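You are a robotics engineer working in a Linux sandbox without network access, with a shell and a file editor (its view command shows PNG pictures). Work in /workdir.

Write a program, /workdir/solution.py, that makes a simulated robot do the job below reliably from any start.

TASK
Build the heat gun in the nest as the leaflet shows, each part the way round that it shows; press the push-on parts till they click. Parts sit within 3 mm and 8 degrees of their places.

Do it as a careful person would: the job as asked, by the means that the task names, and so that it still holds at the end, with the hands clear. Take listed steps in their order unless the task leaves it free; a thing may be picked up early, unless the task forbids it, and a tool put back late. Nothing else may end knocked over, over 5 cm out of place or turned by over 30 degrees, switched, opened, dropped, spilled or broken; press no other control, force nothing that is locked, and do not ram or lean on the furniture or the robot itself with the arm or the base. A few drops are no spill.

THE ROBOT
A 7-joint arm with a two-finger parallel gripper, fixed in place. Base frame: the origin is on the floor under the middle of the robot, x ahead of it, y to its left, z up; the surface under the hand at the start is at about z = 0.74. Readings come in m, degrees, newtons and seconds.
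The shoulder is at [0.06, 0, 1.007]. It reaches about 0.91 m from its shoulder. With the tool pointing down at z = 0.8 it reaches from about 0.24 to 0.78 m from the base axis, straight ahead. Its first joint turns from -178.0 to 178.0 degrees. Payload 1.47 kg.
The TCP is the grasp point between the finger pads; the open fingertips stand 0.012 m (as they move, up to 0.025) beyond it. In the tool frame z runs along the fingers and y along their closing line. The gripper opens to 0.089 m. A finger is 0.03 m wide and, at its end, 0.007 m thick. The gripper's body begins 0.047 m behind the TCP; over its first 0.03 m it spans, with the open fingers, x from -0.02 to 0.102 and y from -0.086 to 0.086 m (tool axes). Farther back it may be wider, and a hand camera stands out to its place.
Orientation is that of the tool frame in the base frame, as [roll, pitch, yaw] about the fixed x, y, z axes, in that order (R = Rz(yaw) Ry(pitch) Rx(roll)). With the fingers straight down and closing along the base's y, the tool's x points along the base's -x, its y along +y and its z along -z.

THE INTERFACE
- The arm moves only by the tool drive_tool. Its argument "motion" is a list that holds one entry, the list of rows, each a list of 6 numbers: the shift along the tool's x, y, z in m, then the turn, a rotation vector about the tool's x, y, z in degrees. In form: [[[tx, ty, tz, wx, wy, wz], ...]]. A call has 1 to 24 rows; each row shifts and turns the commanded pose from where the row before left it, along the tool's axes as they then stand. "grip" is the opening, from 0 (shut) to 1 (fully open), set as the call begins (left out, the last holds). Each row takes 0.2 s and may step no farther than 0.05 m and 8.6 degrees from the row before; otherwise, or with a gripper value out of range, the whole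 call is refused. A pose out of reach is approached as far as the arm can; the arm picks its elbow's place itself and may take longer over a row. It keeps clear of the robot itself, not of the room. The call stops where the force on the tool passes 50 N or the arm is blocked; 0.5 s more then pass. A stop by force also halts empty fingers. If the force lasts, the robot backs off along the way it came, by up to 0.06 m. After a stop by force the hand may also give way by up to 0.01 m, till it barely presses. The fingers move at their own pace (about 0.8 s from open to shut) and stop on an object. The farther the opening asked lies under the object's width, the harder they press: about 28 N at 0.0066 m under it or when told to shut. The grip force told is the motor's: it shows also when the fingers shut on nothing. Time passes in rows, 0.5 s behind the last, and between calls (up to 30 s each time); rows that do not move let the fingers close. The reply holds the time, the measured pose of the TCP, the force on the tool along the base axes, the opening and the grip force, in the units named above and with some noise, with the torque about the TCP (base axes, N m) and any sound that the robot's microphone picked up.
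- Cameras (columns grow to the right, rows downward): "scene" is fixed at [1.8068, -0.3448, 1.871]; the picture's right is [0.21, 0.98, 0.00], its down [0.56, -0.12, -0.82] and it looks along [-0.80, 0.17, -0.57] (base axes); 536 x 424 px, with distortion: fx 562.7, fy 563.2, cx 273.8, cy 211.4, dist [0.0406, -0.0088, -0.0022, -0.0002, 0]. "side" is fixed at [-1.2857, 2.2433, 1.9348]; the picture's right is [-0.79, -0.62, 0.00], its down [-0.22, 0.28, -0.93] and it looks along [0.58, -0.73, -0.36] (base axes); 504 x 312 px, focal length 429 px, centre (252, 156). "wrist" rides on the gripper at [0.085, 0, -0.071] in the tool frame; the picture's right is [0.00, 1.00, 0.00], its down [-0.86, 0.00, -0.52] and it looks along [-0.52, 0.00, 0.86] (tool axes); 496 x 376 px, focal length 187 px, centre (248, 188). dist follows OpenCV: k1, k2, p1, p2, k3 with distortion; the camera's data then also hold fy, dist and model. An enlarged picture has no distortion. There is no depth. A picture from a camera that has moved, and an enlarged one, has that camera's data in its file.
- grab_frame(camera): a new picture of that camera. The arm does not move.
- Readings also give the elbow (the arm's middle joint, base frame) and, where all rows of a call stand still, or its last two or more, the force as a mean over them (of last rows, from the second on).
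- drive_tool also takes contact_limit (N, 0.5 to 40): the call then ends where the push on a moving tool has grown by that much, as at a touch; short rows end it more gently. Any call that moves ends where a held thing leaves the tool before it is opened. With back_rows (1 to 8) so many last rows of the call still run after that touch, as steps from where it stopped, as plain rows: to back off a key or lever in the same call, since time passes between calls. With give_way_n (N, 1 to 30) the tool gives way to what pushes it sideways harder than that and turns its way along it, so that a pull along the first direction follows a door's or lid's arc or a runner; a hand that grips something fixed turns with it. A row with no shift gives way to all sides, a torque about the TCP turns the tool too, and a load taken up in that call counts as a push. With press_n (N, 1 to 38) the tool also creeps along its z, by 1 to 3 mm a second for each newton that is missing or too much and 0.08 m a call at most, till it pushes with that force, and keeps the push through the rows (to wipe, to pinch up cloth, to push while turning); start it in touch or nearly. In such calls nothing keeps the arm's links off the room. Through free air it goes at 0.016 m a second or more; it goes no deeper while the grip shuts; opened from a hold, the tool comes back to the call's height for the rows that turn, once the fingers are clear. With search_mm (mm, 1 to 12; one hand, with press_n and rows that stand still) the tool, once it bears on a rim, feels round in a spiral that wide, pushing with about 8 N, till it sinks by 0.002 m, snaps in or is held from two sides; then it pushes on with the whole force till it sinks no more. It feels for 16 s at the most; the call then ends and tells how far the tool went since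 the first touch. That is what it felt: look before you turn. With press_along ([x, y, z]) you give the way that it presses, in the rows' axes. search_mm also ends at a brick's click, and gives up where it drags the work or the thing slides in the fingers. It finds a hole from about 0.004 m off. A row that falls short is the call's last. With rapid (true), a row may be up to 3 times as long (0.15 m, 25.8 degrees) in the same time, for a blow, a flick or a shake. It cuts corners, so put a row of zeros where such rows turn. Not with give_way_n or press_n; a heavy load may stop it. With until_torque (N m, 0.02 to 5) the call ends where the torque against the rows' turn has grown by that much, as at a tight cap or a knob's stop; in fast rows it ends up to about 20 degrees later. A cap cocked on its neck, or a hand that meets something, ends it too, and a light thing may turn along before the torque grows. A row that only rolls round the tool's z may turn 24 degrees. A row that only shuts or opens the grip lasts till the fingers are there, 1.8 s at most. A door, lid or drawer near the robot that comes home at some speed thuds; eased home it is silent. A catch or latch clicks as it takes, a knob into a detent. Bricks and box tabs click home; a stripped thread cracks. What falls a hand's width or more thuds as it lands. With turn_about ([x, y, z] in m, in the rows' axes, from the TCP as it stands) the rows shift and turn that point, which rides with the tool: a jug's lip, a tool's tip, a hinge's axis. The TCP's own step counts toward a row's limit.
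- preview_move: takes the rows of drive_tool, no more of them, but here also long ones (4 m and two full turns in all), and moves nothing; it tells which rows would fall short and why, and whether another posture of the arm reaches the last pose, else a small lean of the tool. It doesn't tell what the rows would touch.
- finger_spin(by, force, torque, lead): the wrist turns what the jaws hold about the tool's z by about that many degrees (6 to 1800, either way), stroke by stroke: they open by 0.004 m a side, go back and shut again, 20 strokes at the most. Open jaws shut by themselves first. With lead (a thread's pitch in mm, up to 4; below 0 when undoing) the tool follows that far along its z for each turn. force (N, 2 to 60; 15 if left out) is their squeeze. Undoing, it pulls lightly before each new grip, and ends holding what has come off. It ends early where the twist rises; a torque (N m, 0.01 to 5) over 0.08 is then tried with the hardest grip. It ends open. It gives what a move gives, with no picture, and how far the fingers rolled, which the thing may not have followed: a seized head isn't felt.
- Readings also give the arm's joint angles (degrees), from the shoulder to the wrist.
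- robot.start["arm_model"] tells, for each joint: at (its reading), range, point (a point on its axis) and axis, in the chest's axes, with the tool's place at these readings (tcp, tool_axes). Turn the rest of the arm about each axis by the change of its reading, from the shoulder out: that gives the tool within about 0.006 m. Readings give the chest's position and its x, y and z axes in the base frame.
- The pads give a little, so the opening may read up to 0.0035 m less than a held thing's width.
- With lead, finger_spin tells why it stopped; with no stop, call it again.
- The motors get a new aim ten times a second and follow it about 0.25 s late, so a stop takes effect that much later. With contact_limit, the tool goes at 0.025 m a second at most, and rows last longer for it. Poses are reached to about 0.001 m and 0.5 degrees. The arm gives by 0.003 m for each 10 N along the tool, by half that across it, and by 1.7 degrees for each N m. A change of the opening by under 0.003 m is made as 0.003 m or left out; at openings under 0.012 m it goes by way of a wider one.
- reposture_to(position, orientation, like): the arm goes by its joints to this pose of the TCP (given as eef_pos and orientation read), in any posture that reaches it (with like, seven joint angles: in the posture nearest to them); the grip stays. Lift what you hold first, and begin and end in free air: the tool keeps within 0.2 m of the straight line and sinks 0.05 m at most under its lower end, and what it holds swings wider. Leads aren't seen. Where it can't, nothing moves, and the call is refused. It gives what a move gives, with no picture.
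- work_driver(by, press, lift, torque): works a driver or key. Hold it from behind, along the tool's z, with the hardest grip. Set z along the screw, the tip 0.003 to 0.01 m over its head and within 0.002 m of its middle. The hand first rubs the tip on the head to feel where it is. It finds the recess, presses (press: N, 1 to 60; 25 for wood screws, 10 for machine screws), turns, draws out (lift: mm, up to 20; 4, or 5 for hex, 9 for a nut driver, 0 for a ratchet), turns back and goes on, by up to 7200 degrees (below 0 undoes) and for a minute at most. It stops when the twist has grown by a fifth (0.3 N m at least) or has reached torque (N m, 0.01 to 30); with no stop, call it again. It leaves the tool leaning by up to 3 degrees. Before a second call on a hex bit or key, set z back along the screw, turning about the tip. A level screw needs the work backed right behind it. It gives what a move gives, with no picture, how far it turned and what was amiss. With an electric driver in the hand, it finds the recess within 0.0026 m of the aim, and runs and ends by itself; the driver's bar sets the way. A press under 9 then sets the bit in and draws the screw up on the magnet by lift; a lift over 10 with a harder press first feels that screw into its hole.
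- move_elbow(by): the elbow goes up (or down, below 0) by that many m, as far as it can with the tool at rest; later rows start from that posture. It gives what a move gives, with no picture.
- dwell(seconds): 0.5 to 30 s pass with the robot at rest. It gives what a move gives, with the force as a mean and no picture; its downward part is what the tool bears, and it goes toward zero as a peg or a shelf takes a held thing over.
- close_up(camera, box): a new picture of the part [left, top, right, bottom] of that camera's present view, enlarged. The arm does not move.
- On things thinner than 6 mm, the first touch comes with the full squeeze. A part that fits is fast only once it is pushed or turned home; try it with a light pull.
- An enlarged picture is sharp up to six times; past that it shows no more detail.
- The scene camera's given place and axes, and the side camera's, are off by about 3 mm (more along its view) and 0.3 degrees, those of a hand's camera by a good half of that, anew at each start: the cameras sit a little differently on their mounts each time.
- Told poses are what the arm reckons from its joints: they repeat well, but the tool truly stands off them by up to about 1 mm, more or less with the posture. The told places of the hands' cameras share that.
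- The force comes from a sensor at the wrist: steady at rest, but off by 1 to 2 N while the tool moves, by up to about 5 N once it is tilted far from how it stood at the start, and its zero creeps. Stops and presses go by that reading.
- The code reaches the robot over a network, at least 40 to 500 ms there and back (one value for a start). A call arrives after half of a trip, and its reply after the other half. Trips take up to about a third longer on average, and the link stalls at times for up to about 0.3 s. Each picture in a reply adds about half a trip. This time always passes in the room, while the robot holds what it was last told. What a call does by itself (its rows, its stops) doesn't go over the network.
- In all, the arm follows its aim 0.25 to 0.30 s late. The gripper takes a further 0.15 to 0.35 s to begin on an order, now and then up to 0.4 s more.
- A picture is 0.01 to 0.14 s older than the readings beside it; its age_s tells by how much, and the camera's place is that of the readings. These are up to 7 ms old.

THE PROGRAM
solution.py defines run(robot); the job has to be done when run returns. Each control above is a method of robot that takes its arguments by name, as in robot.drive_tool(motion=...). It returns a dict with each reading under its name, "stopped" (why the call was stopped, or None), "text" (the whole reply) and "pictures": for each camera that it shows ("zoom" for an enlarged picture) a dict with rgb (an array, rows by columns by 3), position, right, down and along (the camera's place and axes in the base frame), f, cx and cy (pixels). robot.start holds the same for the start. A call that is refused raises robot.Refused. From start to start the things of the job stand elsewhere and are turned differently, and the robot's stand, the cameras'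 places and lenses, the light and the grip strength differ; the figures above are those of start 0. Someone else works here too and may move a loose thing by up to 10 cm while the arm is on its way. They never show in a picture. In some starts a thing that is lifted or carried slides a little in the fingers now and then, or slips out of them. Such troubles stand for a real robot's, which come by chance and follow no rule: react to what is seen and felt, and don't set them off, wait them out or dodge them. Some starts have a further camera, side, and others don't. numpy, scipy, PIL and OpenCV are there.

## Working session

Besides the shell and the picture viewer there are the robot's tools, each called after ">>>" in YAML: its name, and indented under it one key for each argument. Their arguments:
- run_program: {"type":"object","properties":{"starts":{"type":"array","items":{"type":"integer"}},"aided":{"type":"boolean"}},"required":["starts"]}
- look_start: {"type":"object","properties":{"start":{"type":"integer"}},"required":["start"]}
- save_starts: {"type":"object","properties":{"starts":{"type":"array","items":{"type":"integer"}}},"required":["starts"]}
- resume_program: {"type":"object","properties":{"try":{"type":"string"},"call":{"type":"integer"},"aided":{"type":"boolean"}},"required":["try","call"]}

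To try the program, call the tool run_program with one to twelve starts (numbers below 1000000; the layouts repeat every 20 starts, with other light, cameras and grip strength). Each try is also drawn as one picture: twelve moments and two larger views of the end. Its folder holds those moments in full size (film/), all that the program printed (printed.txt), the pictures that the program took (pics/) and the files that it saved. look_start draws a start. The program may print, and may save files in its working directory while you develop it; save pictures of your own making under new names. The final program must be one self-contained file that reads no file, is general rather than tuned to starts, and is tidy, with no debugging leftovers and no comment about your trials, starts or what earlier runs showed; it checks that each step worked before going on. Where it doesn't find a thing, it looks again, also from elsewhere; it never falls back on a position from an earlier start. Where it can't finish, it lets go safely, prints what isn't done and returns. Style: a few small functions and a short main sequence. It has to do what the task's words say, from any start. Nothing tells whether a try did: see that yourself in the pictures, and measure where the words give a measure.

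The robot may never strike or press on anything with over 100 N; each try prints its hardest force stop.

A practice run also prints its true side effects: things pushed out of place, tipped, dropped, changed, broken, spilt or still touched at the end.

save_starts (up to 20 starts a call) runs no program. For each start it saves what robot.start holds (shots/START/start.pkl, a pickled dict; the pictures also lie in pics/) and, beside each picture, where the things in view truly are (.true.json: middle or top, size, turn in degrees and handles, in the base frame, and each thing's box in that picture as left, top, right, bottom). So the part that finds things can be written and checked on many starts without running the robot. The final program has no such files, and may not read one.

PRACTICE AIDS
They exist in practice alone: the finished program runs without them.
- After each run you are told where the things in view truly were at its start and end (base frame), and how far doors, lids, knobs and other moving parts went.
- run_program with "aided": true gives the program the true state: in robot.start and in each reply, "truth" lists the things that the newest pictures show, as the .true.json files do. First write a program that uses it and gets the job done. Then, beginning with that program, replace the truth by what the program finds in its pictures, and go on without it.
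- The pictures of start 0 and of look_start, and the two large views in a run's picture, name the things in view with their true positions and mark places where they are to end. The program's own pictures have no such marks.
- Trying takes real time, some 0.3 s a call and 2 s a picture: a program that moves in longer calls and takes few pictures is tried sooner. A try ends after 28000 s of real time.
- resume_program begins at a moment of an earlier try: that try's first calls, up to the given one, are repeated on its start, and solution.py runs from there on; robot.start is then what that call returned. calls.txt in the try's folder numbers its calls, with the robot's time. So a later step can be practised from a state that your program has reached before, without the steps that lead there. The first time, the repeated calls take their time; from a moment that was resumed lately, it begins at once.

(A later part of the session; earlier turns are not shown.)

>>> run_program:
  starts: [9,14]
  aided: true

```text
start 9: the program ran to its end; ended at 2949 s after 1843 calls; force stops 0; side effects: hg fan on the floor; picture: runs/039_start9/film.png
truly, at the start (base frame, m): lower housing half middle [0.387, -0.228, 0.758], turned -91.0 degrees; air grille middle [0.563, -0.403, 0.774], turned -2.0 degrees; vane ring middle [0.561, -0.447, 0.774], turned -5.0 degrees; heater cartridge middle [0.63, -0.39, 0.772], turned -9.0 degrees; fan motor middle [0.531, -0.215, 0.767], turned -126.0 degrees; ceramic cutout middle [0.39, 0.162, 0.754], turned 6.0 degrees; trigger switch middle [0.624, 0.004, 0.754], turned 144.0 degrees; speed board middle [0.291, 0.342, 0.754], turned 4.0 degrees; block capacitor middle [0.537, 0.131, 0.754], turned -170.0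 degrees; mains inlet middle [0.442, 0.152, 0.755], turned 52.0 degrees; trigger middle [0.262, 0.094, 0.751], turned 98.0 degrees; fan wheel middle [0.622, -0.137, 0.748], turned 67.0 degrees; upper housing half middle [0.546, 0.346, 0.759], turned 73.0 degrees; heat shield middle [0.567, -0.336, 0.778], turned -93.0 degrees; spot nozzle middle [0.386, -0.444, 0.755], turned -162.0 degrees; grip pad middle [0.573, -0.562, 0.745], turned -56.0 degrees
truly, at the end (base frame, m): lower housing half middle [0.442, 0.005, 0.783], turned -90.0 degrees; air grille middle [0.552, -0.38, 0.759], turned -77.0 degrees; vane ring middle [0.576, -0.332, 0.76], turned -120.0 degrees; heater cartridge middle [0.512, -0.077, 0.794], turned 168.0 degrees; fan motor middle [0.513, 0.037, 0.793], turned 180.0 degrees; ceramic cutout middle [0.463, 0.201, 0.746], turned -88.0 degrees; trigger switch middle [0.448, 0.029, 0.792], turned -105.0 degrees; speed board middle [0.43, 0.162, 0.751], turned 66.0 degrees; block capacitor middle [0.381, 0.039, 0.792], turned 75.0 degrees; mains inlet middle [0.453, 0.147, 0.755], turned 68.0 degrees; trigger middle [0.094, 0.162, 0.057], turned -10.0 degrees; fan wheel middle [-0.062, -0.346, 0.021], turned 52.0 degrees; upper housing half middle [0.442, 0.005, 0.813], turned -90.0 degrees; heat shield middle [0.512, -0.097, 0.793], turned 179.0 degrees; spot nozzle middle [0.513, -0.15, 0.792], turned -180.0 degrees; grip pad middle [0.562, -0.336, 0.766], turned 22.0 degrees

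start 14: the program ran to its end; ended at 3570 s after 1596 calls; force stops 0; side effects: hg fan on the floor; picture: runs/039_start14/film.png
truly, at the start (base frame, m): lower housing half middle [0.582, -0.239, 0.758], turned 1.0 degrees; heater cartridge middle [0.668, -0.445, 0.772], turned 14.0 degrees; fan motor middle [0.416, -0.304, 0.767], turned 49.0 degrees; ceramic cutout middle [0.425, 0.132, 0.754], turned -63.0 degrees; trigger switch middle [0.437, 0.34, 0.754], turned -7.0 degrees; speed board middle [0.675, 0.006, 0.754], turned 178.0 degrees; block capacitor middle [0.339, -0.164, 0.754], turned 129.0 degrees; mains inlet middle [0.537, 0.133, 0.755], turned -129.0 degrees; trigger middle [0.627, 0.139, 0.751], turned -24.0 degrees; fan wheel middle [0.464, -0.507, 0.748], turned -169.0 degrees; upper housing half middle [0.588, 0.33, 0.759], turned -172.0 degrees; heat shield middle [0.589, -0.42, 0.778], turned -70.0 degrees; spot nozzle middle [0.456, -0.413, 0.755], turned -75.0 degrees; grip pad middle [0.397, -0.413, 0.745], turned 5.0 degrees; heat knob middle [0.333, -0.462, 0.747], turned 68.0 degrees
truly, at the end (base frame, m):
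```

```bash
cd /workdir; wc -l src/*.py; grep -E "TESTDROP|TRUTH|RESULT|!!|plan |search" runs/039_start*/log.txt | cut -c1-260 | head -120
```

```text
  155 src/a_geometry.py
  220 src/b_models.py
  278 src/c_vision.py
  171 src/d_planning.py
  131 src/e_arm.py
  219 src/f_finding.py
  379 src/g_building.py
 1553 total
runs/039_start14/log.txt:search leaflet 18 0.79 [889.3 8.0 837.2]
runs/039_start14/log.txt:search leaflet 18 0.40 [480.6 -44.3 837.2]
runs/039_start14/log.txt:search leaflet 13 0.35 [443.0 6.2 837.2]
runs/039_start14/log.txt:search nest 18 0.68 [503.3 -29.6 748.5]
runs/039_start14/log.txt:search nest 18 0.68 [503.3 -29.6 748.5]
runs/039_start14/log.txt:search nest 18 0.68 [503.3 -29.6 748.5]
runs/039_start14/log.txt:search lower half 13 0.56 [570.8 -218.9 752.2]
runs/039_start14/log.txt:search lower half 23 0.37 [604.4 311.6 752.2]
runs/039_start14/log.txt:search lower half 13 0.56 [570.9 -219.1 752.2]
runs/039_start14/log.txt:search upper half 23 0.64 [603.5 293.6 752.3]
runs/039_start14/log.txt:search full rack 13 0.68 [627.7 -451.4 762.4]
runs/039_start14/log.txt:search knob 62 0.68 [333.4 -462.1 746.9]
runs/039_start14/log.txt:search motor 70 0.47 [463.5 -507.3 758.9]
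runs/039_start14/log.txt:search fan wheel 70 0.84 [463.5 -506.7 747.8]
runs/039_start14/log.txt:search switch 74 0.33 [401.0 -391.8 754.2]
runs/039_start14/log.txt:search cutout 74 0.39 [399.9 -390.5 753.9]
runs/039_start14/log.txt:search inlet 74 0.43 [400.1 -397.1 755.0]
runs/039_start14/log.txt:search grip pad 74 0.75 [397.2 -413.2 745.2]
runs/039_start14/log.txt:search switch 76 0.31 [467.8 -398.3 754.2]
runs/039_start14/log.txt:search nozzle 76 0.66 [466.4 -410.5 759.0]
runs/039_start14/log.txt:search knob 78 0.37 [708.5 -509.0 746.9]
runs/039_start14/log.txt:search motor 80 0.66 [415.5 -303.9 758.9]
runs/039_start14/log.txt:search fan wheel 80 0.32 [416.8 -303.6 747.8]
runs/039_start14/log.txt:search capacitor 84 0.61 [339.1 -163.7 753.9]
runs/039_start14/log.txt:search motor 92 0.31 [673.1 -4.4 758.9]
runs/039_start14/log.txt:search switch 92 0.39 [670.9 0.0 754.2]
runs/039_start14/log.txt:search board 92 0.70 [674.7 6.1 749.4]
runs/039_start14/log.txt:search cutout 92 0.38 [675.6 14.9 753.9]
runs/039_start14/log.txt:search inlet 92 0.36 [675.6 11.2 755.0]
runs/039_start14/log.txt:search nozzle 92 0.32 [645.3 3.7 759.0]
runs/039_start14/log.txt:search trigger 94 0.71 [629.0 139.0 751.4]
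runs/039_start14/log.txt:search cutout 96 0.32 [534.5 135.2 753.9]
runs/039_start14/log.txt:search inlet 96 0.69 [537.4 132.9 755.0]
runs/039_start14/log.txt:search cutout 98 0.72 [424.7 131.7 753.9]
runs/039_start14/log.txt:search inlet 98 0.38 [422.5 130.5 755.0]
runs/039_start14/log.txt:search switch 100 0.71 [437.5 339.7 754.2]
runs/039_start14/log.txt:search cutout 100 0.40 [437.0 340.7 753.9]
runs/039_start14/log.txt:search inlet 100 0.37 [438.2 341.4 755.0]
runs/039_start14/log.txt:   plan lower half 0.7s merit 12.6 w42 spread 6.0 short 0.0 tip [70.1 -96.6 -12.0] z [0.00 0.00 -1.00] x [0.26 0.97 0.00] pick [0 0 104] place [-0 0 -12]
runs/039_start14/log.txt:RESULT lower half ok 25
runs/039_start14/log.txt:   plan heater 5.7s merit -5.3 w34.9 spread 6.0 short 4.4 tip [206.2 -0.7 -5.4] z [0.34 -0.01 -0.94] x [0.94 0.00 0.34] pick [1 -25 -36] place [-19 -6 -74]
runs/039_start14/log.txt:   plan heater 0.5s merit 10.8 w34.9 spread 6.0 short 0.0 tip [-193.9 -180.1 -43.2] z [-0.15 -0.28 -0.95] x [-0.45 -0.83 0.32] pick [-11 -16 -35] place [16 8 116]
runs/039_start14/log.txt:   plan heater 1.7s merit 12.7 w34.9 spread 6.0 short 0.0 tip [211.8 -0.8 -13.2] z [-0.00 -0.01 -1.00] x [-1.00 0.00 0.00] pick [-2 -1 -70] place [0 0 108]
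runs/039_start14/log.txt:RESULT heater ok 37
runs/039_start14/log.txt:   plan vane ring 13.5s merit 3.6 w8 spread 6.0 short 1.1 tip [98.4 -0.0 11.8] z [-0.01 -0.04 -1.00] x [-0.00 1.00 -0.04] pick [40 -20 64] place [0 2 6]
runs/039_start14/log.txt:    TESTDROP vane ring row 7/22 gun frame [394 65 78]
runs/039_start14/log.txt:    !! sight the vane ring is not where it was
runs/039_start14/log.txt:   !! line_up the vane ring is not where it was
runs/039_start14/log.txt:  !! build_in the vane ring is not where it was
runs/039_start14/log.txt:  TRUTH vane ring [0.621, -0.326, 0.744] yaw -88.0 tilt 0 [0.74, 0.748]
runs/039_start14/log.txt:  search vane ring 185 0.68 [620.5 -325.3 744.0]
runs/039_start14/log.txt:   plan vane ring NONE 32.1s
runs/039_start14/log.txt:   plan vane ring 23.1s merit -3.2 w50 spread 6.0 short 0.0 tip [-184.6 -157.5 -40.0] z [0.72 0.47 -0.50] x [0.42 0.28 0.86] pick [-30 -2 94] place [-60 3 -93]
runs/039_start14/log.txt:   plan vane ring NONE 0.1s
runs/039_start14/log.txt:   plan vane ring NONE 0.1s
runs/039_start14/log.txt:   plan vane ring NONE 0.1s
runs/039_start14/log.txt:   plan vane ring 9.2s merit 2.7 w50 spread 6.0 short 0.0 tip [-181.4 -155.4 -51.2] z [-0.00 -0.01 -1.00] x [-0.61 0.79 -0.00] pick [-0 0 4] place [0 -0 4]
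runs/039_start14/log.txt:   plan vane ring 25.1s merit -5.5 w50 spread 6.0 short 0.0 tip [262.6 -138.4 -39.2] z [-0.32 -0.56 -0.76] x [0.38 0.66 -0.65] pick [-47 -16 -72] place [-0 40 0]
runs/039_start14/log.txt:   plan vane ring NONE 0.1s
runs/039_start14/log.txt:   plan vane ring NONE 0.1s
runs/039_start14/log.txt:   plan vane ring NONE 0.1s
runs/039_start14/log.txt:   plan vane ring 9.7s merit 2.7 w50 spread 6.0 short 0.0 tip [258.6 -145.3 -52.7] z [-0.00 -0.01 -1.00] x [0.44 0.90 -0.01] pick [-0 0 4] place [0 -0 4]
runs/039_start14/log.txt:     TRUTH vane ring [0.409, 0.229, 0.8] yaw -147.0 tilt 90 [0.766, 0.834]
runs/039_start14/log.txt:   plan vane ring 25.3s merit 8.2 w8 spread 6.0 short 1.1 tip [98.4 -0.0 11.8] z [-0.01 -0.04 -1.00] x [-0.00 1.00 -0.04] pick [0 0 0] place [0 2 6]
runs/039_start14/log.txt:    TRUTH vane ring [0.385, 0.214, 0.765] yaw 33.0 tilt 90 [0.73, 0.8]
runs/039_start14/log.txt:     TRUTH vane ring [0.465, -0.049, 0.874] yaw 1.0 tilt 89 [0.839, 0.909]
runs/039_start14/log.txt:    TRUTH vane ring [0.539, -0.049, 0.828] yaw 2.0 tilt 89 [0.793, 0.863]
runs/039_start14/log.txt:    TRUTH vane ring [0.539, -0.05, 0.821] yaw 2.0 tilt 89 [0.786, 0.856]
runs/039_start14/log.txt:    TRUTH vane ring [0.538, -0.049, 0.821] yaw 2.0 tilt 89 [0.786, 0.857]
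runs/039_start14/log.txt:    TRUTH vane ring [0.54, -0.049, 0.821] yaw 2.0 tilt 89 [0.786, 0.856]
runs/039_start14/log.txt:    TRUTH vane ring [0.539, -0.049, 0.82] yaw 2.0 tilt 89 [0.785, 0.856]
runs/039_start14/log.txt:    TRUTH vane ring [0.54, -0.05, 0.821] yaw 3.0 tilt 89 [0.786, 0.856]
runs/039_start14/log.txt:    TRUTH vane ring [0.538, -0.05, 0.82] yaw 2.0 tilt 89 [0.785, 0.855]
runs/039_start14/log.txt:    TRUTH vane ring [0.541, -0.049, 0.821] yaw 3.0 tilt 89 [0.786, 0.856]
runs/039_start14/log.txt:    TRUTH vane ring [0.538, -0.048, 0.821] yaw 3.0 tilt 89 [0.786, 0.856]
runs/039_start14/log.txt:    TRUTH vane ring [0.541, -0.049, 0.821] yaw 3.0 tilt 89 [0.786, 0.856]
runs/039_start14/log.txt:    TRUTH vane ring [0.541, -0.051, 0.82] yaw 5.0 tilt 88 [0.785, 0.855]
runs/039_start14/log.txt:    TRUTH vane ring [0.538, -0.051, 0.82] yaw 2.0 tilt 89 [0.785, 0.855]
runs/039_start14/log.txt:   !! insert the vane ring does not go in
runs/039_start14/log.txt:  !! build_in the vane ring does not go in
runs/039_start14/log.txt:    TRUTH vane ring [0.386, 0.215, 0.801] yaw 36.0 tilt 89 [0.766, 0.836]
runs/039_start14/log.txt:  TRUTH vane ring [0.386, 0.215, 0.765] yaw 34.0 tilt 90 [0.73, 0.8]
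runs/039_start14/log.txt:  search vane ring 284 0.61 [386.7 214.7 764.9]
runs/039_start14/log.txt:   plan vane ring 19.1s merit 8.3 w8 spread 6.0 short 1.1 tip [98.4 0.1 11.9] z [-0.00 -0.01 -1.00] x [-0.00 1.00 -0.01] pick [-0 0 1] place [0 0 6]
runs/039_start14/log.txt:     TRUTH vane ring [0.491, -0.05, 0.872] yaw 1.0 tilt 90 [0.837, 0.907]
runs/039_start14/log.txt:    TRUTH vane ring [0.564, -0.049, 0.826] yaw 1.0 tilt 90 [0.791, 0.861]
runs/039_start14/log.txt:    TRUTH vane ring [0.565, -0.049, 0.826] yaw 1.0 tilt 90 [0.791, 0.861]
runs/039_start14/log.txt:   TRUTH vane ring [0.566, -0.051, 0.793] yaw 0.0 tilt 90 [0.758, 0.828]
runs/039_start14/log.txt:RESULT vane ring ok 145
runs/039_start14/log.txt:   plan motor 12.6s merit 2.2 w27.6 spread 6.0 short 4.8 tip [82.5 0.5 0.4] z [0.86 0.00 -0.50] x [0.50 0.00 0.86] pick [2 30 -4] place [-60 -2 -89]
runs/039_start14/log.txt:RESULT motor ok 25
runs/039_start14/log.txt:   plan fan wheel NONE 25.3s
runs/039_start14/log.txt:   plan fan wheel 4.1s merit 5.9 w44.4 spread 6.0 short 0.0 tip [309.8 -171.3 -43.3] z [-0.19 -0.62 -0.76] x [0.22 0.73 -0.65] pick [46 -19 68] place [-14 37 21]
runs/039_start14/log.txt:    TESTDROP fan wheel row 13/23 gun frame [379 -143 76]
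runs/039_start14/log.txt:    !! lay_down the fan wheel is not where it was
runs/039_start14/log.txt:   !! lay_anew the fan wheel is not where it was
runs/039_start14/log.txt:  !! build_in the fan wheel is not where it was
runs/039_start14/log.txt:  search fan wheel 506 0.42 [558.4 263.5 762.3]
runs/039_start14/log.txt:   plan fan wheel 16.3s merit 9.7 w16 spread 6.0 short 0.0 tip [40.4 0.2 14.7] z [-0.00 -0.00 -1.00] x [0.00 1.00 -0.00] pick [0 -0 -12] place [-0 -0 -1]
runs/039_start14/log.txt:    !! sight the fan wheel is not where it was
runs/039_start14/log.txt:   !! take the fan wheel is not where it was
runs/039_start14/log.txt:  !! build_in the fan wheel is not where it was
runs/039_start14/log.txt:  search fan wheel 555 0.34 [686.3 171.9 762.3]
runs/039_start14/log.txt:  search fan wheel 561 0.30 [437.3 330.9 762.3]
runs/039_start14/log.txt:RESULT fan wheel FAILED not found: fan wheel
runs/039_start14/log.txt:   plan air grille 0.9s merit 12.3 w6 spread 6.0 short 0.0 tip [8.7 2.2 1.1] z [-0.00 -0.00 -1.00] x [0.00 1.00 -0.00] pick [26 -14 61] place [-0 -0 -5]
runs/039_start14/log.txt:    TESTDROP air grille row 6/23 gun frame [382 67 77]
runs/039_start14/log.txt:    !! sight the air grille is not where it was
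runs/039_start14/log.txt:   !! line_up the air grille is not where it was
runs/039_start14/log.txt:  !! build_in the air grille is not where it was
runs/039_start14/log.txt:  search air grille 693 0.31 [662.4 -286.0 764.8]
runs/039_start14/log.txt:  search air grille 693 0.70 [650.8 -299.4 743.0]
runs/039_start14/log.txt:   plan air grille NONE 22.4s
runs/039_start14/log.txt:   plan air grille 19.3s merit -10.4 w50 spread 6.0 short 0.0 tip [312.4 -178.4 -40.9] z [-0.65 0.57 -0.50] x [-0.37 0.34 0.87] pick [-30 -5 99] place [60 0 90]
runs/039_start14/log.txt:   plan air grille NONE 0.1s
runs/039_start14/log.txt:   plan air grille NONE 0.1s
runs/039_start14/log.txt:   plan air grille NONE 0.1s
runs/039_start14/log.txt:   plan air grille NONE 12.2s
runs/039_start14/log.txt:   plan air grille 19.8s merit -10.7 w50 spread 6.0 short 0.0 tip [-177.1 -152.9 -39.5] z [-0.75 -0.44 -0.50] x [-0.43 -0.25 0.87] pick [-30 -5 99] place [60 0 90]
runs/039_start14/log.txt:   plan air grille NONE 0.1s
```

```bash
cd /workdir; cat src/a_geometry.py src/b_models.py
```

```text
"""Builds the heat gun in its nest, step by step as the leaflet shows.

Things are found by fitting solid models to the edges in the wrist camera's pictures.
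Lengths are in mm and angles in degrees; poses are 4x4 matrices in the base frame.
"""
from collections import namedtuple
from contextlib import suppress
from functools import lru_cache
from itertools import islice, product

import cv2
import numpy as np
from scipy.optimize import linear_sum_assignment
from scipy.spatial import ConvexHull
from scipy.spatial.transform import Rotation

inv, norm = np.linalg.inv, np.linalg.norm
X, Y, Z = np.eye(3)


# ---------------------------------------------------------------- geometry

def pose(x=0, y=0, z=0, rx=0, ry=0, rz=0):
    """A pose from a shift and a rotation vector."""
    T = np.eye(4)
    T[:3, :3] = cv2.Rodrigues(np.radians(np.array([rx, ry, rz], float)))[0]
    T[:3, 3] = x, y, z
    return T


def unpose(T):
    return np.r_[T[:3, 3], Rotation.from_matrix(T[:3, :3]).as_rotvec(degrees=True)]


def apply(T, points):
    return np.asarray(points, float) @ T[:3, :3].T + T[:3, 3]


def unit(v):
    return v / (norm(v, axis=-1, keepdims=True) + 1e-12)


def angle(a, b):
    return np.degrees(np.arctan2(norm(np.cross(a, b)), a @ b))


def bearing(v):
    return np.degrees(np.arctan2(v[1], v[0]))


def wrap(degrees):
    return (degrees + 180) % 360 - 180


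def swing(a, b):
    """The least rotation that takes direction a to direction b."""
    axis = np.cross(a, b)
    return pose(0, 0, 0, *unit(axis if norm(axis) > 1e-6 else np.cross(a, [1, 2, 3])) * angle(a, b))


def about(point, T):
    """The motion T, made about a point instead of the origin."""
    return pose(*point) @ T @ pose(*-point)


def grid(xs, ys, zs=(0,)):
    return np.stack(np.meshgrid(xs, ys, zs, indexing="ij"), -1).reshape(-1, 3).astype(float)


def box(x0, x1, y0, y1, z0, z1, bevel=0):
    """Corners of a box whose top edges are bevelled."""
    top = grid((x0 + bevel, x1 - bevel), (y0 + bevel, y1 - bevel), (z1,))
    return np.r_[grid((x0, x1), (y0, y1), (z0, z1 - bevel)), top]


def prism(outline, z0, z1):
    return np.array([(x, y, z) for x, y in outline for z in (z0, z1)], float)


def bar(section, x0, x1):
    return np.array([(x, y, z) for y, z in section for x in (x0, x1)], float)


def lathe(*profile, sides=32):
    """Points of a round solid about z, from (radius, z) pairs."""
    a = (np.arange(sides) + 0.5) * 2 * np.pi / sides
    return np.concatenate([np.c_[r * np.cos(a), r * np.sin(a), 0 * a + z] for r, z in profile])


def placed(T, *solids):
    return [apply(T, solid) for solid in solids]


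def paired(*solids):
    """The solids and their mirror images across y = 0."""
    return [solid * [1, side, 1] for solid in solids for side in (1, -1)]


def hull_planes(hull):
    return np.unique(hull.equations.round(5), axis=0)


def centroid(hull):
    inner = hull.points.mean(0)
    cones = hull.points[hull.simplices] - inner
    return inner + np.average(cones.sum(1) / 4, 0, np.abs(np.linalg.det(cones)))


def hull_edges(hull, step):
    """Points along a hull's edges, each with the edge's direction and the normals of its two faces."""
    n, edges = hull.equations[:, :3], []
    for i, k in np.argwhere(hull.neighbors > np.arange(len(n))[:, None]):
        j = hull.neighbors[i, k]
        if n[i] @ n[j] < 0.9999:
            a, b = hull.points[np.delete(hull.simplices[i], k)]
            count = max(1, int(norm(b - a) / step))
            edges += [(a + (b - a) * (m + 0.5) / count, unit(b - a), n[i], n[j]) for m in range(count)]
    return edges


class Shape:
    """A union of convex solids. Those given as `bulk` fill space, but their edges are not looked for."""

    def __init__(self, *solids, bulk=(), step=1.5):
        self.solids = [*solids, *bulk]
        hulls = [ConvexHull(points) for points in self.solids]
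        self.faces = [hull_planes(hull) for hull in hulls]
        self.first = np.cumsum([0] + [len(p) for p in self.faces[:-1]])
        self.planes = np.concatenate(self.faces).astype(np.float32)
        self.edges = np.array([e for hull in hulls[:len(solids)] for e in hull_edges(hull, step)])
        self.corners = np.concatenate(self.solids)
        self.centre = np.average([centroid(hull) for hull in hulls], 0, [hull.volume for hull in hulls])
        self.middle = (self.corners.min(0) + self.corners.max(0)) / 2
        self.radius = norm(self.corners - self.centre, axis=1).max()

    def hides(self, points, eye):
        """Which points this shape hides from the eye."""
        rays = unit(eye - points)
        hidden = norm(np.cross(self.centre - points, rays), axis=1) < self.radius
        gap = points[hidden].astype(np.float32) @ self.planes[:, :3].T + self.planes[:, 3] + 0.03
        rate = rays[hidden].astype(np.float32) @ self.planes[:, :3].T + 1e-9
        if len(gap):
            enter = np.maximum.reduceat(np.where(rate < 0, -gap / rate, 0), self.first, axis=1)
            leave = np.minimum.reduceat(np.where(rate > 0, -gap / rate, 1e9), self.first, axis=1)
            hidden[hidden] = (enter < leave).any(axis=1)
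        return hidden

    def outline(self, eye):
        """Points and directions of the silhouettes and creases that face the eye."""
        p, t, n1, n2 = self.edges.transpose(1, 0, 2)
        ray = unit(eye - p)
        a, b = (ray * n1).sum(1) > 0, (ray * n2).sum(1) > 0
        sharp = (n1 * n2).sum(1) < 0.87
        keep = ((a != b) | (a & sharp)) & (np.abs((ray * t).sum(1)) < 0.95)
        return p[keep], t[keep]


# ---------------------------------------------------------------- models
# The gun's frame: x runs along the barrel from its rear end, z = 0 is where the halves meet.

HANDLE = pose(96, rz=-15)
NEST_HEIGHT = 54
POCKETS = {"cutout": (0, -43.1, 24, 12), "switch": (-8, -69, 16, 26), "board": (0, -105.9, 26, 32),
           "capacitor": (0, -135.4, 26, 12), "inlet": (0, -157.3, 24, 17)}
TRIGGER_PIN = pose(9.46, -62)
MUZZLE_ROOM = Shape(box(215, 295, -45, 45, -NEST_HEIGHT, 0))


def finger_tip(gap):
    """How far the fingertips stand beyond the TCP at an opening."""
    return np.sqrt(55 ** 2 - (gap / 2 - 9) ** 2) - 30.1


def finger_solids(gap):
    plate = [(x * side, z) for x, z in [(13, 0), (16, -3), (16, -40)] for side in (1, -1)]
    solids = [box(-15, 15, 0, 2, -38.5, -1.5), np.array([(x, y, z) for x, z in plate for y in (2, 6.95)]),
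              box(-8, 8, 6, 13.9, -45, -11.7)]
    links = bar([(1, -48), (7, -38), (15, -38), (40, -62), (40, -75), (1, -75)], -17, 17)
    return paired(*placed(pose(0, gap / 2, finger_tip(gap)), *solids, links))


@lru_cache(maxsize=None)
def finger_shape(gap):
    solids = finger_solids(gap)
    return Shape(*solids[:6], bulk=solids[6:] + [box(-20, 20, -55, 55, -150, -47)])


def nest_shape():
    def post(half, length):
        return bar([(half, -42), (half, -15), (half + 4, -8), (half + 12, -8), (half + 12, -42)], -length / 2, length / 2)

    def cradle(half):
        return *paired(post(half, 18)), box(-9, 9, -half, half, -42, -29.5)
    return Shape(*placed(pose(29), *cradle(29.5)), *placed(pose(139), *cradle(29.5)), apply(pose(rz=90), post(0.5, 36)),
                 *placed(HANDLE @ pose(y=-159, rz=-90), *cradle(25.5)), box(94, 164.4, -157, -143, -42, -41.9),
                 box(-22, 183.6, -189.7, 54.7, -NEST_HEIGHT, -42, 1.5), step=2.5)


def lower_shape():
    ribs = [(0, 3.1, 21), (10.2, 13.1, 21), (48.5, 51.4, 6), (55, 58.1, 14.3), (84, 87.1, 14.3), (90.65, 93.6, 9),
            (102.7, 111.7, 18.5), (116.8, 120, 17.8)]
    barrel = paired(box(0, 174, 26, 29, -8, 0), box(171, 189, 17.8, 24.3, -1, -0.05), box(138.5, 154.5, 24, 26, -1, 7, 0.7),
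                    *[box(x0, x1, r + 1, 27, -4, -0.05) for x0, x1, r in ribs])
    handle = [box(-21, -18, -149, -33, -8, -0.05), box(18, 21, -149, -86.5, -8, -0.05), box(18, 21, -53.5, -24, -8, -0.05),
              box(-25, -18, -168.8, -148.9, -8, 0), box(18, 25, -168.8, -148.9, -8, 0),
              apply(TRIGGER_PIN, lathe((2.35, -13), (2.35, 4), (1, 7), sides=16))]
    for x, y, width, length in POCKETS.values():
        for w, d, turn in (width, length, 0), (width, length, 180), (0.7 * length, width, 90), (0.7 * length, width, -90):
            handle += placed(pose(x, y, rz=turn), box(-w / 2, w / 2, d / 2 + 0.6, d / 2 + 2.6, -16.5, -3, 0.7))
    shell = paired(bar([(26, -8), (29, -8), (23, -23), (20, -20)], 0, 174), bar([(20, -20), (23, -23), (8, -29), (0, -29), (0, -26)], 0, 174),
                   bar([(18, -1), (24, -1), (17, -17), (13, -13)], 171, 189), bar([(13, -13), (17, -17), (0, -24), (0, -18)], 171, 189))
    grip = [box(-20, 20, -150, -27, -21, -16.5), box(-25, 25, -168.8, -148.9, -29, -16.5), box(-21, -18, -168, -33, -17, -8),
            box(18, 21, -168, -24, -17, -12), box(16, 18, -129, -121, -8, 7), box(-18, -16, -129, -121, -8, 7)]
    return Shape(*barrel, *placed(HANDLE, *handle), bulk=shell + placed(HANDLE, *grip), step=2)


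def upper_shape():
    def arch(half, height, radius):
        a = np.linspace(0, np.pi / 2, 6)
        side = np.r_[[(half, 0)], np.c_[half - radius + radius * np.cos(a), height - radius + radius * np.sin(a)]]
        return np.r_[side, side * [-1, 1]]
    vents = [box(19.2 + 6 * i, 21.8 + 6 * i, -11, 11, 28, 29.1) for i in range(6)]
    handle = placed(HANDLE @ pose(rz=-90), bar(arch(21, 20.9, 13), 20, 150), bar([(25, 0), (25, 22), (18, 29), (-18, 29), (-25, 22), (-25, 0)], 148.9, 168.8),
                    box(64.85, 116.8, -3.06, 3.06, 15, 23.4))
    return Shape(bar(arch(29, 29, 21), 0.5, 7), bar(arch(29, 29, 21), 7, 173.6), bar(arch(24, 24, 23.9), 170, 188.5), *handle, *vents,
                 apply(pose(75.2), lathe((3.1, 28), (3.1, 36), (2.1, 37), sides=16)), box(106.2, 162, -6, 6, 28, 29.1), step=2)


def block(width, length, height, *marks):
    """A bevelled block with marks (x0, x1, y0, y1) on its top."""
    body = box(-width / 2, width / 2, -length / 2, length / 2, 0, height, 1)
    return body, *[box(*mark, height - 1, height + 0.1 + 0.02 * i) for i, mark in enumerate(marks)]


def disc(half, *radii):
    return Shape(lathe((24, -half), (25, 1 - half), (25, half - 1), (24, half)),
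                 *[lathe((r, -half - 0.05 * i), (r, half + 0.05 * i)) for i, r in enumerate(radii, 1)])


def rings(z, *radii):
    """Circles that show on a flat face at height z."""
    return [lathe((r, z - 0.05 * i), (r, z + 0.05 * i), sides=32 if r > 8 else 16) for i, r in enumerate(radii, 1)]


class Thing:
    """Something on the table: its shape, its main colour, and its pose once it has been found."""

    def __init__(self, name, colour, shape, rests=None, turns=1):
        self.name, self.colour, self.shape, self.turns = name, colour, shape, turns
        self.rests = rests or [grounded(shape, pose())]
        self.pose, self.origin, self.seat, self.seated, self.clicked = None, None, pose(), False, False

    @property
    def centre(self):
        return apply(self.pose, self.shape.centre)


ROUND = 24


class Part(Thing):
    """A part of the gun.

    seat: its place in the gun's frame. turns: how many turns about its z look alike (ROUND if all do).
    holds: where the fingers can pinch it. ups: its directions that can point up at rest, the usual one first.
    depth: how far it goes into or onto its seat. push: the way it is pushed on, if it is a push-on part.
    """

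    def __init__(self, name, colour, shape, seat, holds, ups, depth, turns=1, push=None, base="lower half", two_faced=False):
        super().__init__(name, colour, shape, [settled(shape, swing(up, Z)) for up in ups], turns)
        self.seat, self.holds, self.depth, self.push, self.base = seat, holds, depth, push, base
        self.alike = [pose(rz=360 * i / turns) @ pose(rx=flip) for i in range(turns) for flip in (0, 180)[:1 + two_faced]]

    @property
    def done(self):
        return self.seated and (self.push is None or self.clicked)


def grounded(shape, T):
    """The pose shifted so that the shape stands on z = 0, its centre over the origin."""
    return pose(*-apply(T, shape.centre)[:2], -apply(T, shape.corners)[:, 2].min()) @ T


def settled(shape, T):
    """The grounded pose in which a shape comes to rest when it is put down turned like T."""
    planes, up = hull_planes(ConvexHull(shape.corners)), T[2, :3]
    for _ in range(4):
        up = -unit(planes[np.argmax(planes[:, :3] @ up / (planes[:, :3] @ shape.centre + planes[:, 3])), :3])
    return grounded(shape, swing(T[:3, :3] @ up, Z) @ T)


def tipped(shape, rest, tilt):
    """Grounded poses, tilted off a rest, from which the shape surely falls back into it."""
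    turns = [np.r_[0, 0, 0, tilt * axis] for axis in (X, Y, -X, -Y)[:4 if tilt else 1]]
    return [grounded(shape, pose(*turn) @ rest) for turn in turns if angle(settled(shape, pose(*1.3 * turn) @ rest)[2, :3], rest[2, :3]) < 3]


def hold(width, frame, across, up):
    """A pinch along the frame's y, on faces that span the given ranges of its x and z."""
    return width, frame, grid(np.linspace(*across, 13), (0,), np.linspace(*up, 13))


def block_holds(width, length, height):
    return [hold(width, pose(rz=90), (-length / 2, length / 2), (1, height - 1)),
            hold(length, pose(), (-width / 2, width / 2), (1, height - 1))]


def round_hold(radius, z0, z1):
    return hold(2 * radius, pose(), (0, 0), (z0, z1))


def face_hold(thickness, middle, radius):
    width, frame, patch = hold(thickness, pose(z=middle, rx=90), (-radius, radius), (-radius, radius))
    return width, frame, patch[norm(patch, axis=1) < radius + 0.01]


def gun_parts():
    """The parts, in the leaflet's order."""
    def in_pocket(name, colour, height, *solids, turns=2, ups=(Z, X, Y, -Z)):
        x, y, width, length = POCKETS[name]
        return Part(name, colour, Shape(*solids), HANDLE @ pose(x, y, -16.5), block_holds(width, length, height), ups, 14, turns)

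    every_way = Z, X, -X, Y, -Y, -Z
    terminals = [(-2.5, 2.5, y - 1.5, y + 1.5) for y in (-7, 0, 7)]
    fins = [box(4.1 * i - 0.85, 4.1 * i + 0.85, -3, 14, 2, 28.5) for i in range(-2, 3)]
    blade = [(4.6, 4.5), (7.9, 7.3), (15.9, 7.3), (21.15, -22.6), (12.5, -23.1), (4.6, -22.6)]
    housing_holds = lambda z0, z1: [hold(42, HANDLE @ pose(rz=90), (-112, -88), (z0, z1)), hold(58, pose(), (35, 60), (z0, z1))]
    return [
        Part("lower half", "green", lower_shape(), pose(), housing_holds(-8, 0), [Z], 22, base="nest"),
        Part("heater", "plain", Shape(lathe((20.7, 0), (21.5, 0.8), (21.5, 3.2), (20.7, 4)), lathe((17.45, 4), (17.45, 127.8))),
             pose(112.25, ry=90), [round_hold(17.45, 30, 126)], [X], 22, ROUND),
        Part("vane ring", "blue", disc(4, 20.4, 10.3), pose(98.15, ry=90), [face_hold(8, 0, 24), round_hold(25, -3, 3)],
             [X, Z], 25, ROUND, two_faced=True),
        Part("motor", "plain", Shape(lathe((13.75, 0), (13.75, 6)), lathe((13.75, 6), (13.75, 36.3), (12.55, 37.5)), lathe((4.5, 37), (4.5, 39.4), (3.9, 40)),
                                     lathe((1.57, 38), (1.57, 54), (0.9, 55), sides=16)),
             pose(90, ry=-90), [round_hold(13.8, 1, 36)], [Z, X], 14, ROUND),
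        Part("fan wheel", "plain", Shape(lathe((22.5, 0), (22.5, 2)), lathe((22.5, 14.5), (22.5, 16)), *rings(16, 16, 5, 1.9), *rings(0, 1.9),
                                         bulk=[lathe((20, 1), (20, 15))], step=0.45),
             pose(46.3, ry=-90), [face_hold(16, 8, 22), round_hold(22.2, 0, 16)], [Z, X, -Z], 11.3, ROUND, X, "motor"),
        Part("air grille", "dark", disc(3, 18.7), pose(6.65, ry=90), [face_hold(6, 0, 24), round_hold(25, -2, 2)],
             [X, Z], 25, ROUND, two_faced=True),
        Part("trigger", "red", Shape(prism(blade, 0, 23), lathe((5.75, 0), (5.75, 23)), *rings(23, 2.9), *rings(0, 2.9)), HANDLE @ TRIGGER_PIN @ pose(z=-11.5),
             [hold(30.2, pose(y=-7.8), (8, 16), (0, 23)), hold(22.7, pose(5.5, 1, rz=100), (0, 0), (0, 23)),
              hold(23, pose(z=11.5, rx=90), (6, 16), (-6, 21))], every_way, 19),
        in_pocket("switch", "plain", 28, *block(16, 26, 28, (-5.5, 5.5, -10, 10), *terminals)),
        Part("board", "blue", Shape(box(-13, 13, -16, 16, 0, 4, 0.5), box(-9, 9, -14.6, -5.5, 2, 19.4, 1), *fins), HANDLE @ pose(*POCKETS["board"][:2], -16.5),
             [hold(18.1, pose(rz=90), (-3, 14), (4, 28.5)), hold(28.6, pose(y=-0.3), (-8, 8), (4, 18)), hold(26, pose(rz=90), (-16, 16), (0, 3.5))],
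             (*every_way, Y - Z), 14),
        in_pocket("cutout", "plain", 28, *block(24, 12, 28, (5, 9, -2.5, 2.5), (-9, -5, -2.5, 2.5))),
        in_pocket("inlet", "plain", 30, *block(24, 17, 30, (4, 8, 2.5, 7.5), (-8, -4, 2.5, 7.5)), prism([(-5, 0), (5, 0), (0, -7)], 29, 30.1), turns=1, ups=every_way),
        in_pocket("capacitor", "yellow", 28, *block(26, 12, 28)),
        Part("upper half", "green", upper_shape(), pose(), housing_holds(0, 8), [Z], 14, push=-Z),
        Part("heat shield", "dark", Shape(lathe((28.7, 0), (28.7, 17.5), (24.5, 44)), *rings(0, 26.2), *rings(44, 18.35)),
             pose(174, ry=90), [round_hold(28.5, 0, 17.5)], [X, Z, -Z], 67, ROUND, -X, "heater"),
        Part("nozzle", "plain", Shape(lathe((19.8, 0), (19.8, 18), (6, 39.5)), lathe((6, 39.5), (5.7, 54)), *rings(0, 18.7)),
             pose(222, ry=90), [round_hold(19.8, 0, 18)], [X - 0.4 * Z, Z], 19, ROUND, -X, "heater"),
        Part("knob", "red", Shape(lathe((11.05, 0), (11.05, 12.7), (9.7, 14)), *rings(0, 3.3)), pose(75.2, z=29.2), [round_hold(11, 0, 13)],
             [Z, X, -Z], 8, ROUND, -Z, "upper half"),
        Part("grip pad", "dark", Shape(box(-11.25, 11.25, -32, 32, 0, 11, 2), box(-3.3, 3.3, -26.3, 26.3, -0.05, 1)), HANDLE @ pose(y=-90.8, z=21),
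             [hold(23, pose(rz=90), (-16, 16), (0, 9)), hold(64, pose(), (-11, 11), (0, 9))], [Z, X, -Z], 3, 2, -Z, "upper half"),
    ]


RACK_PLACES = {"heater": pose(-65.7, 39.6, 31.8, ry=90), "vane ring": pose(59.2, -26.2, 34, ry=90),
               "air grille": pose(15.4, -26.2, 34, ry=90), "heat shield": pose(-73.7, -26.5, 37.9, ry=90)}


def fixtures():
    """The leaflet on its stand, the nest and the rack."""
    sheet = apply(pose(ry=30.5), box(0, 2, -213.3, 213.3, 0, 330))
    stand = np.r_[apply(pose(3), sheet), grid((210,), (-213, 213))]
    cradles = [box(x - 8, x + 8, -50, -2, 0, 20) for x in (15.4, 59.2)] + [box(x - 5, x + 5, 21, 58, 0, 21.5) for x in (-39, 35.5)]
    cradles.append(box(-72, -30, -50, -2, 0, 24))
    return (Thing("leaflet", "plain", Shape(sheet, bulk=[stand], step=6)), Thing("nest", "brown", nest_shape()),
            Thing("rack", "brown", Shape(box(-80.4, 80.4, -64.7, 64.7, 0, 5.5, 1), bulk=cradles, step=2.5)))
```

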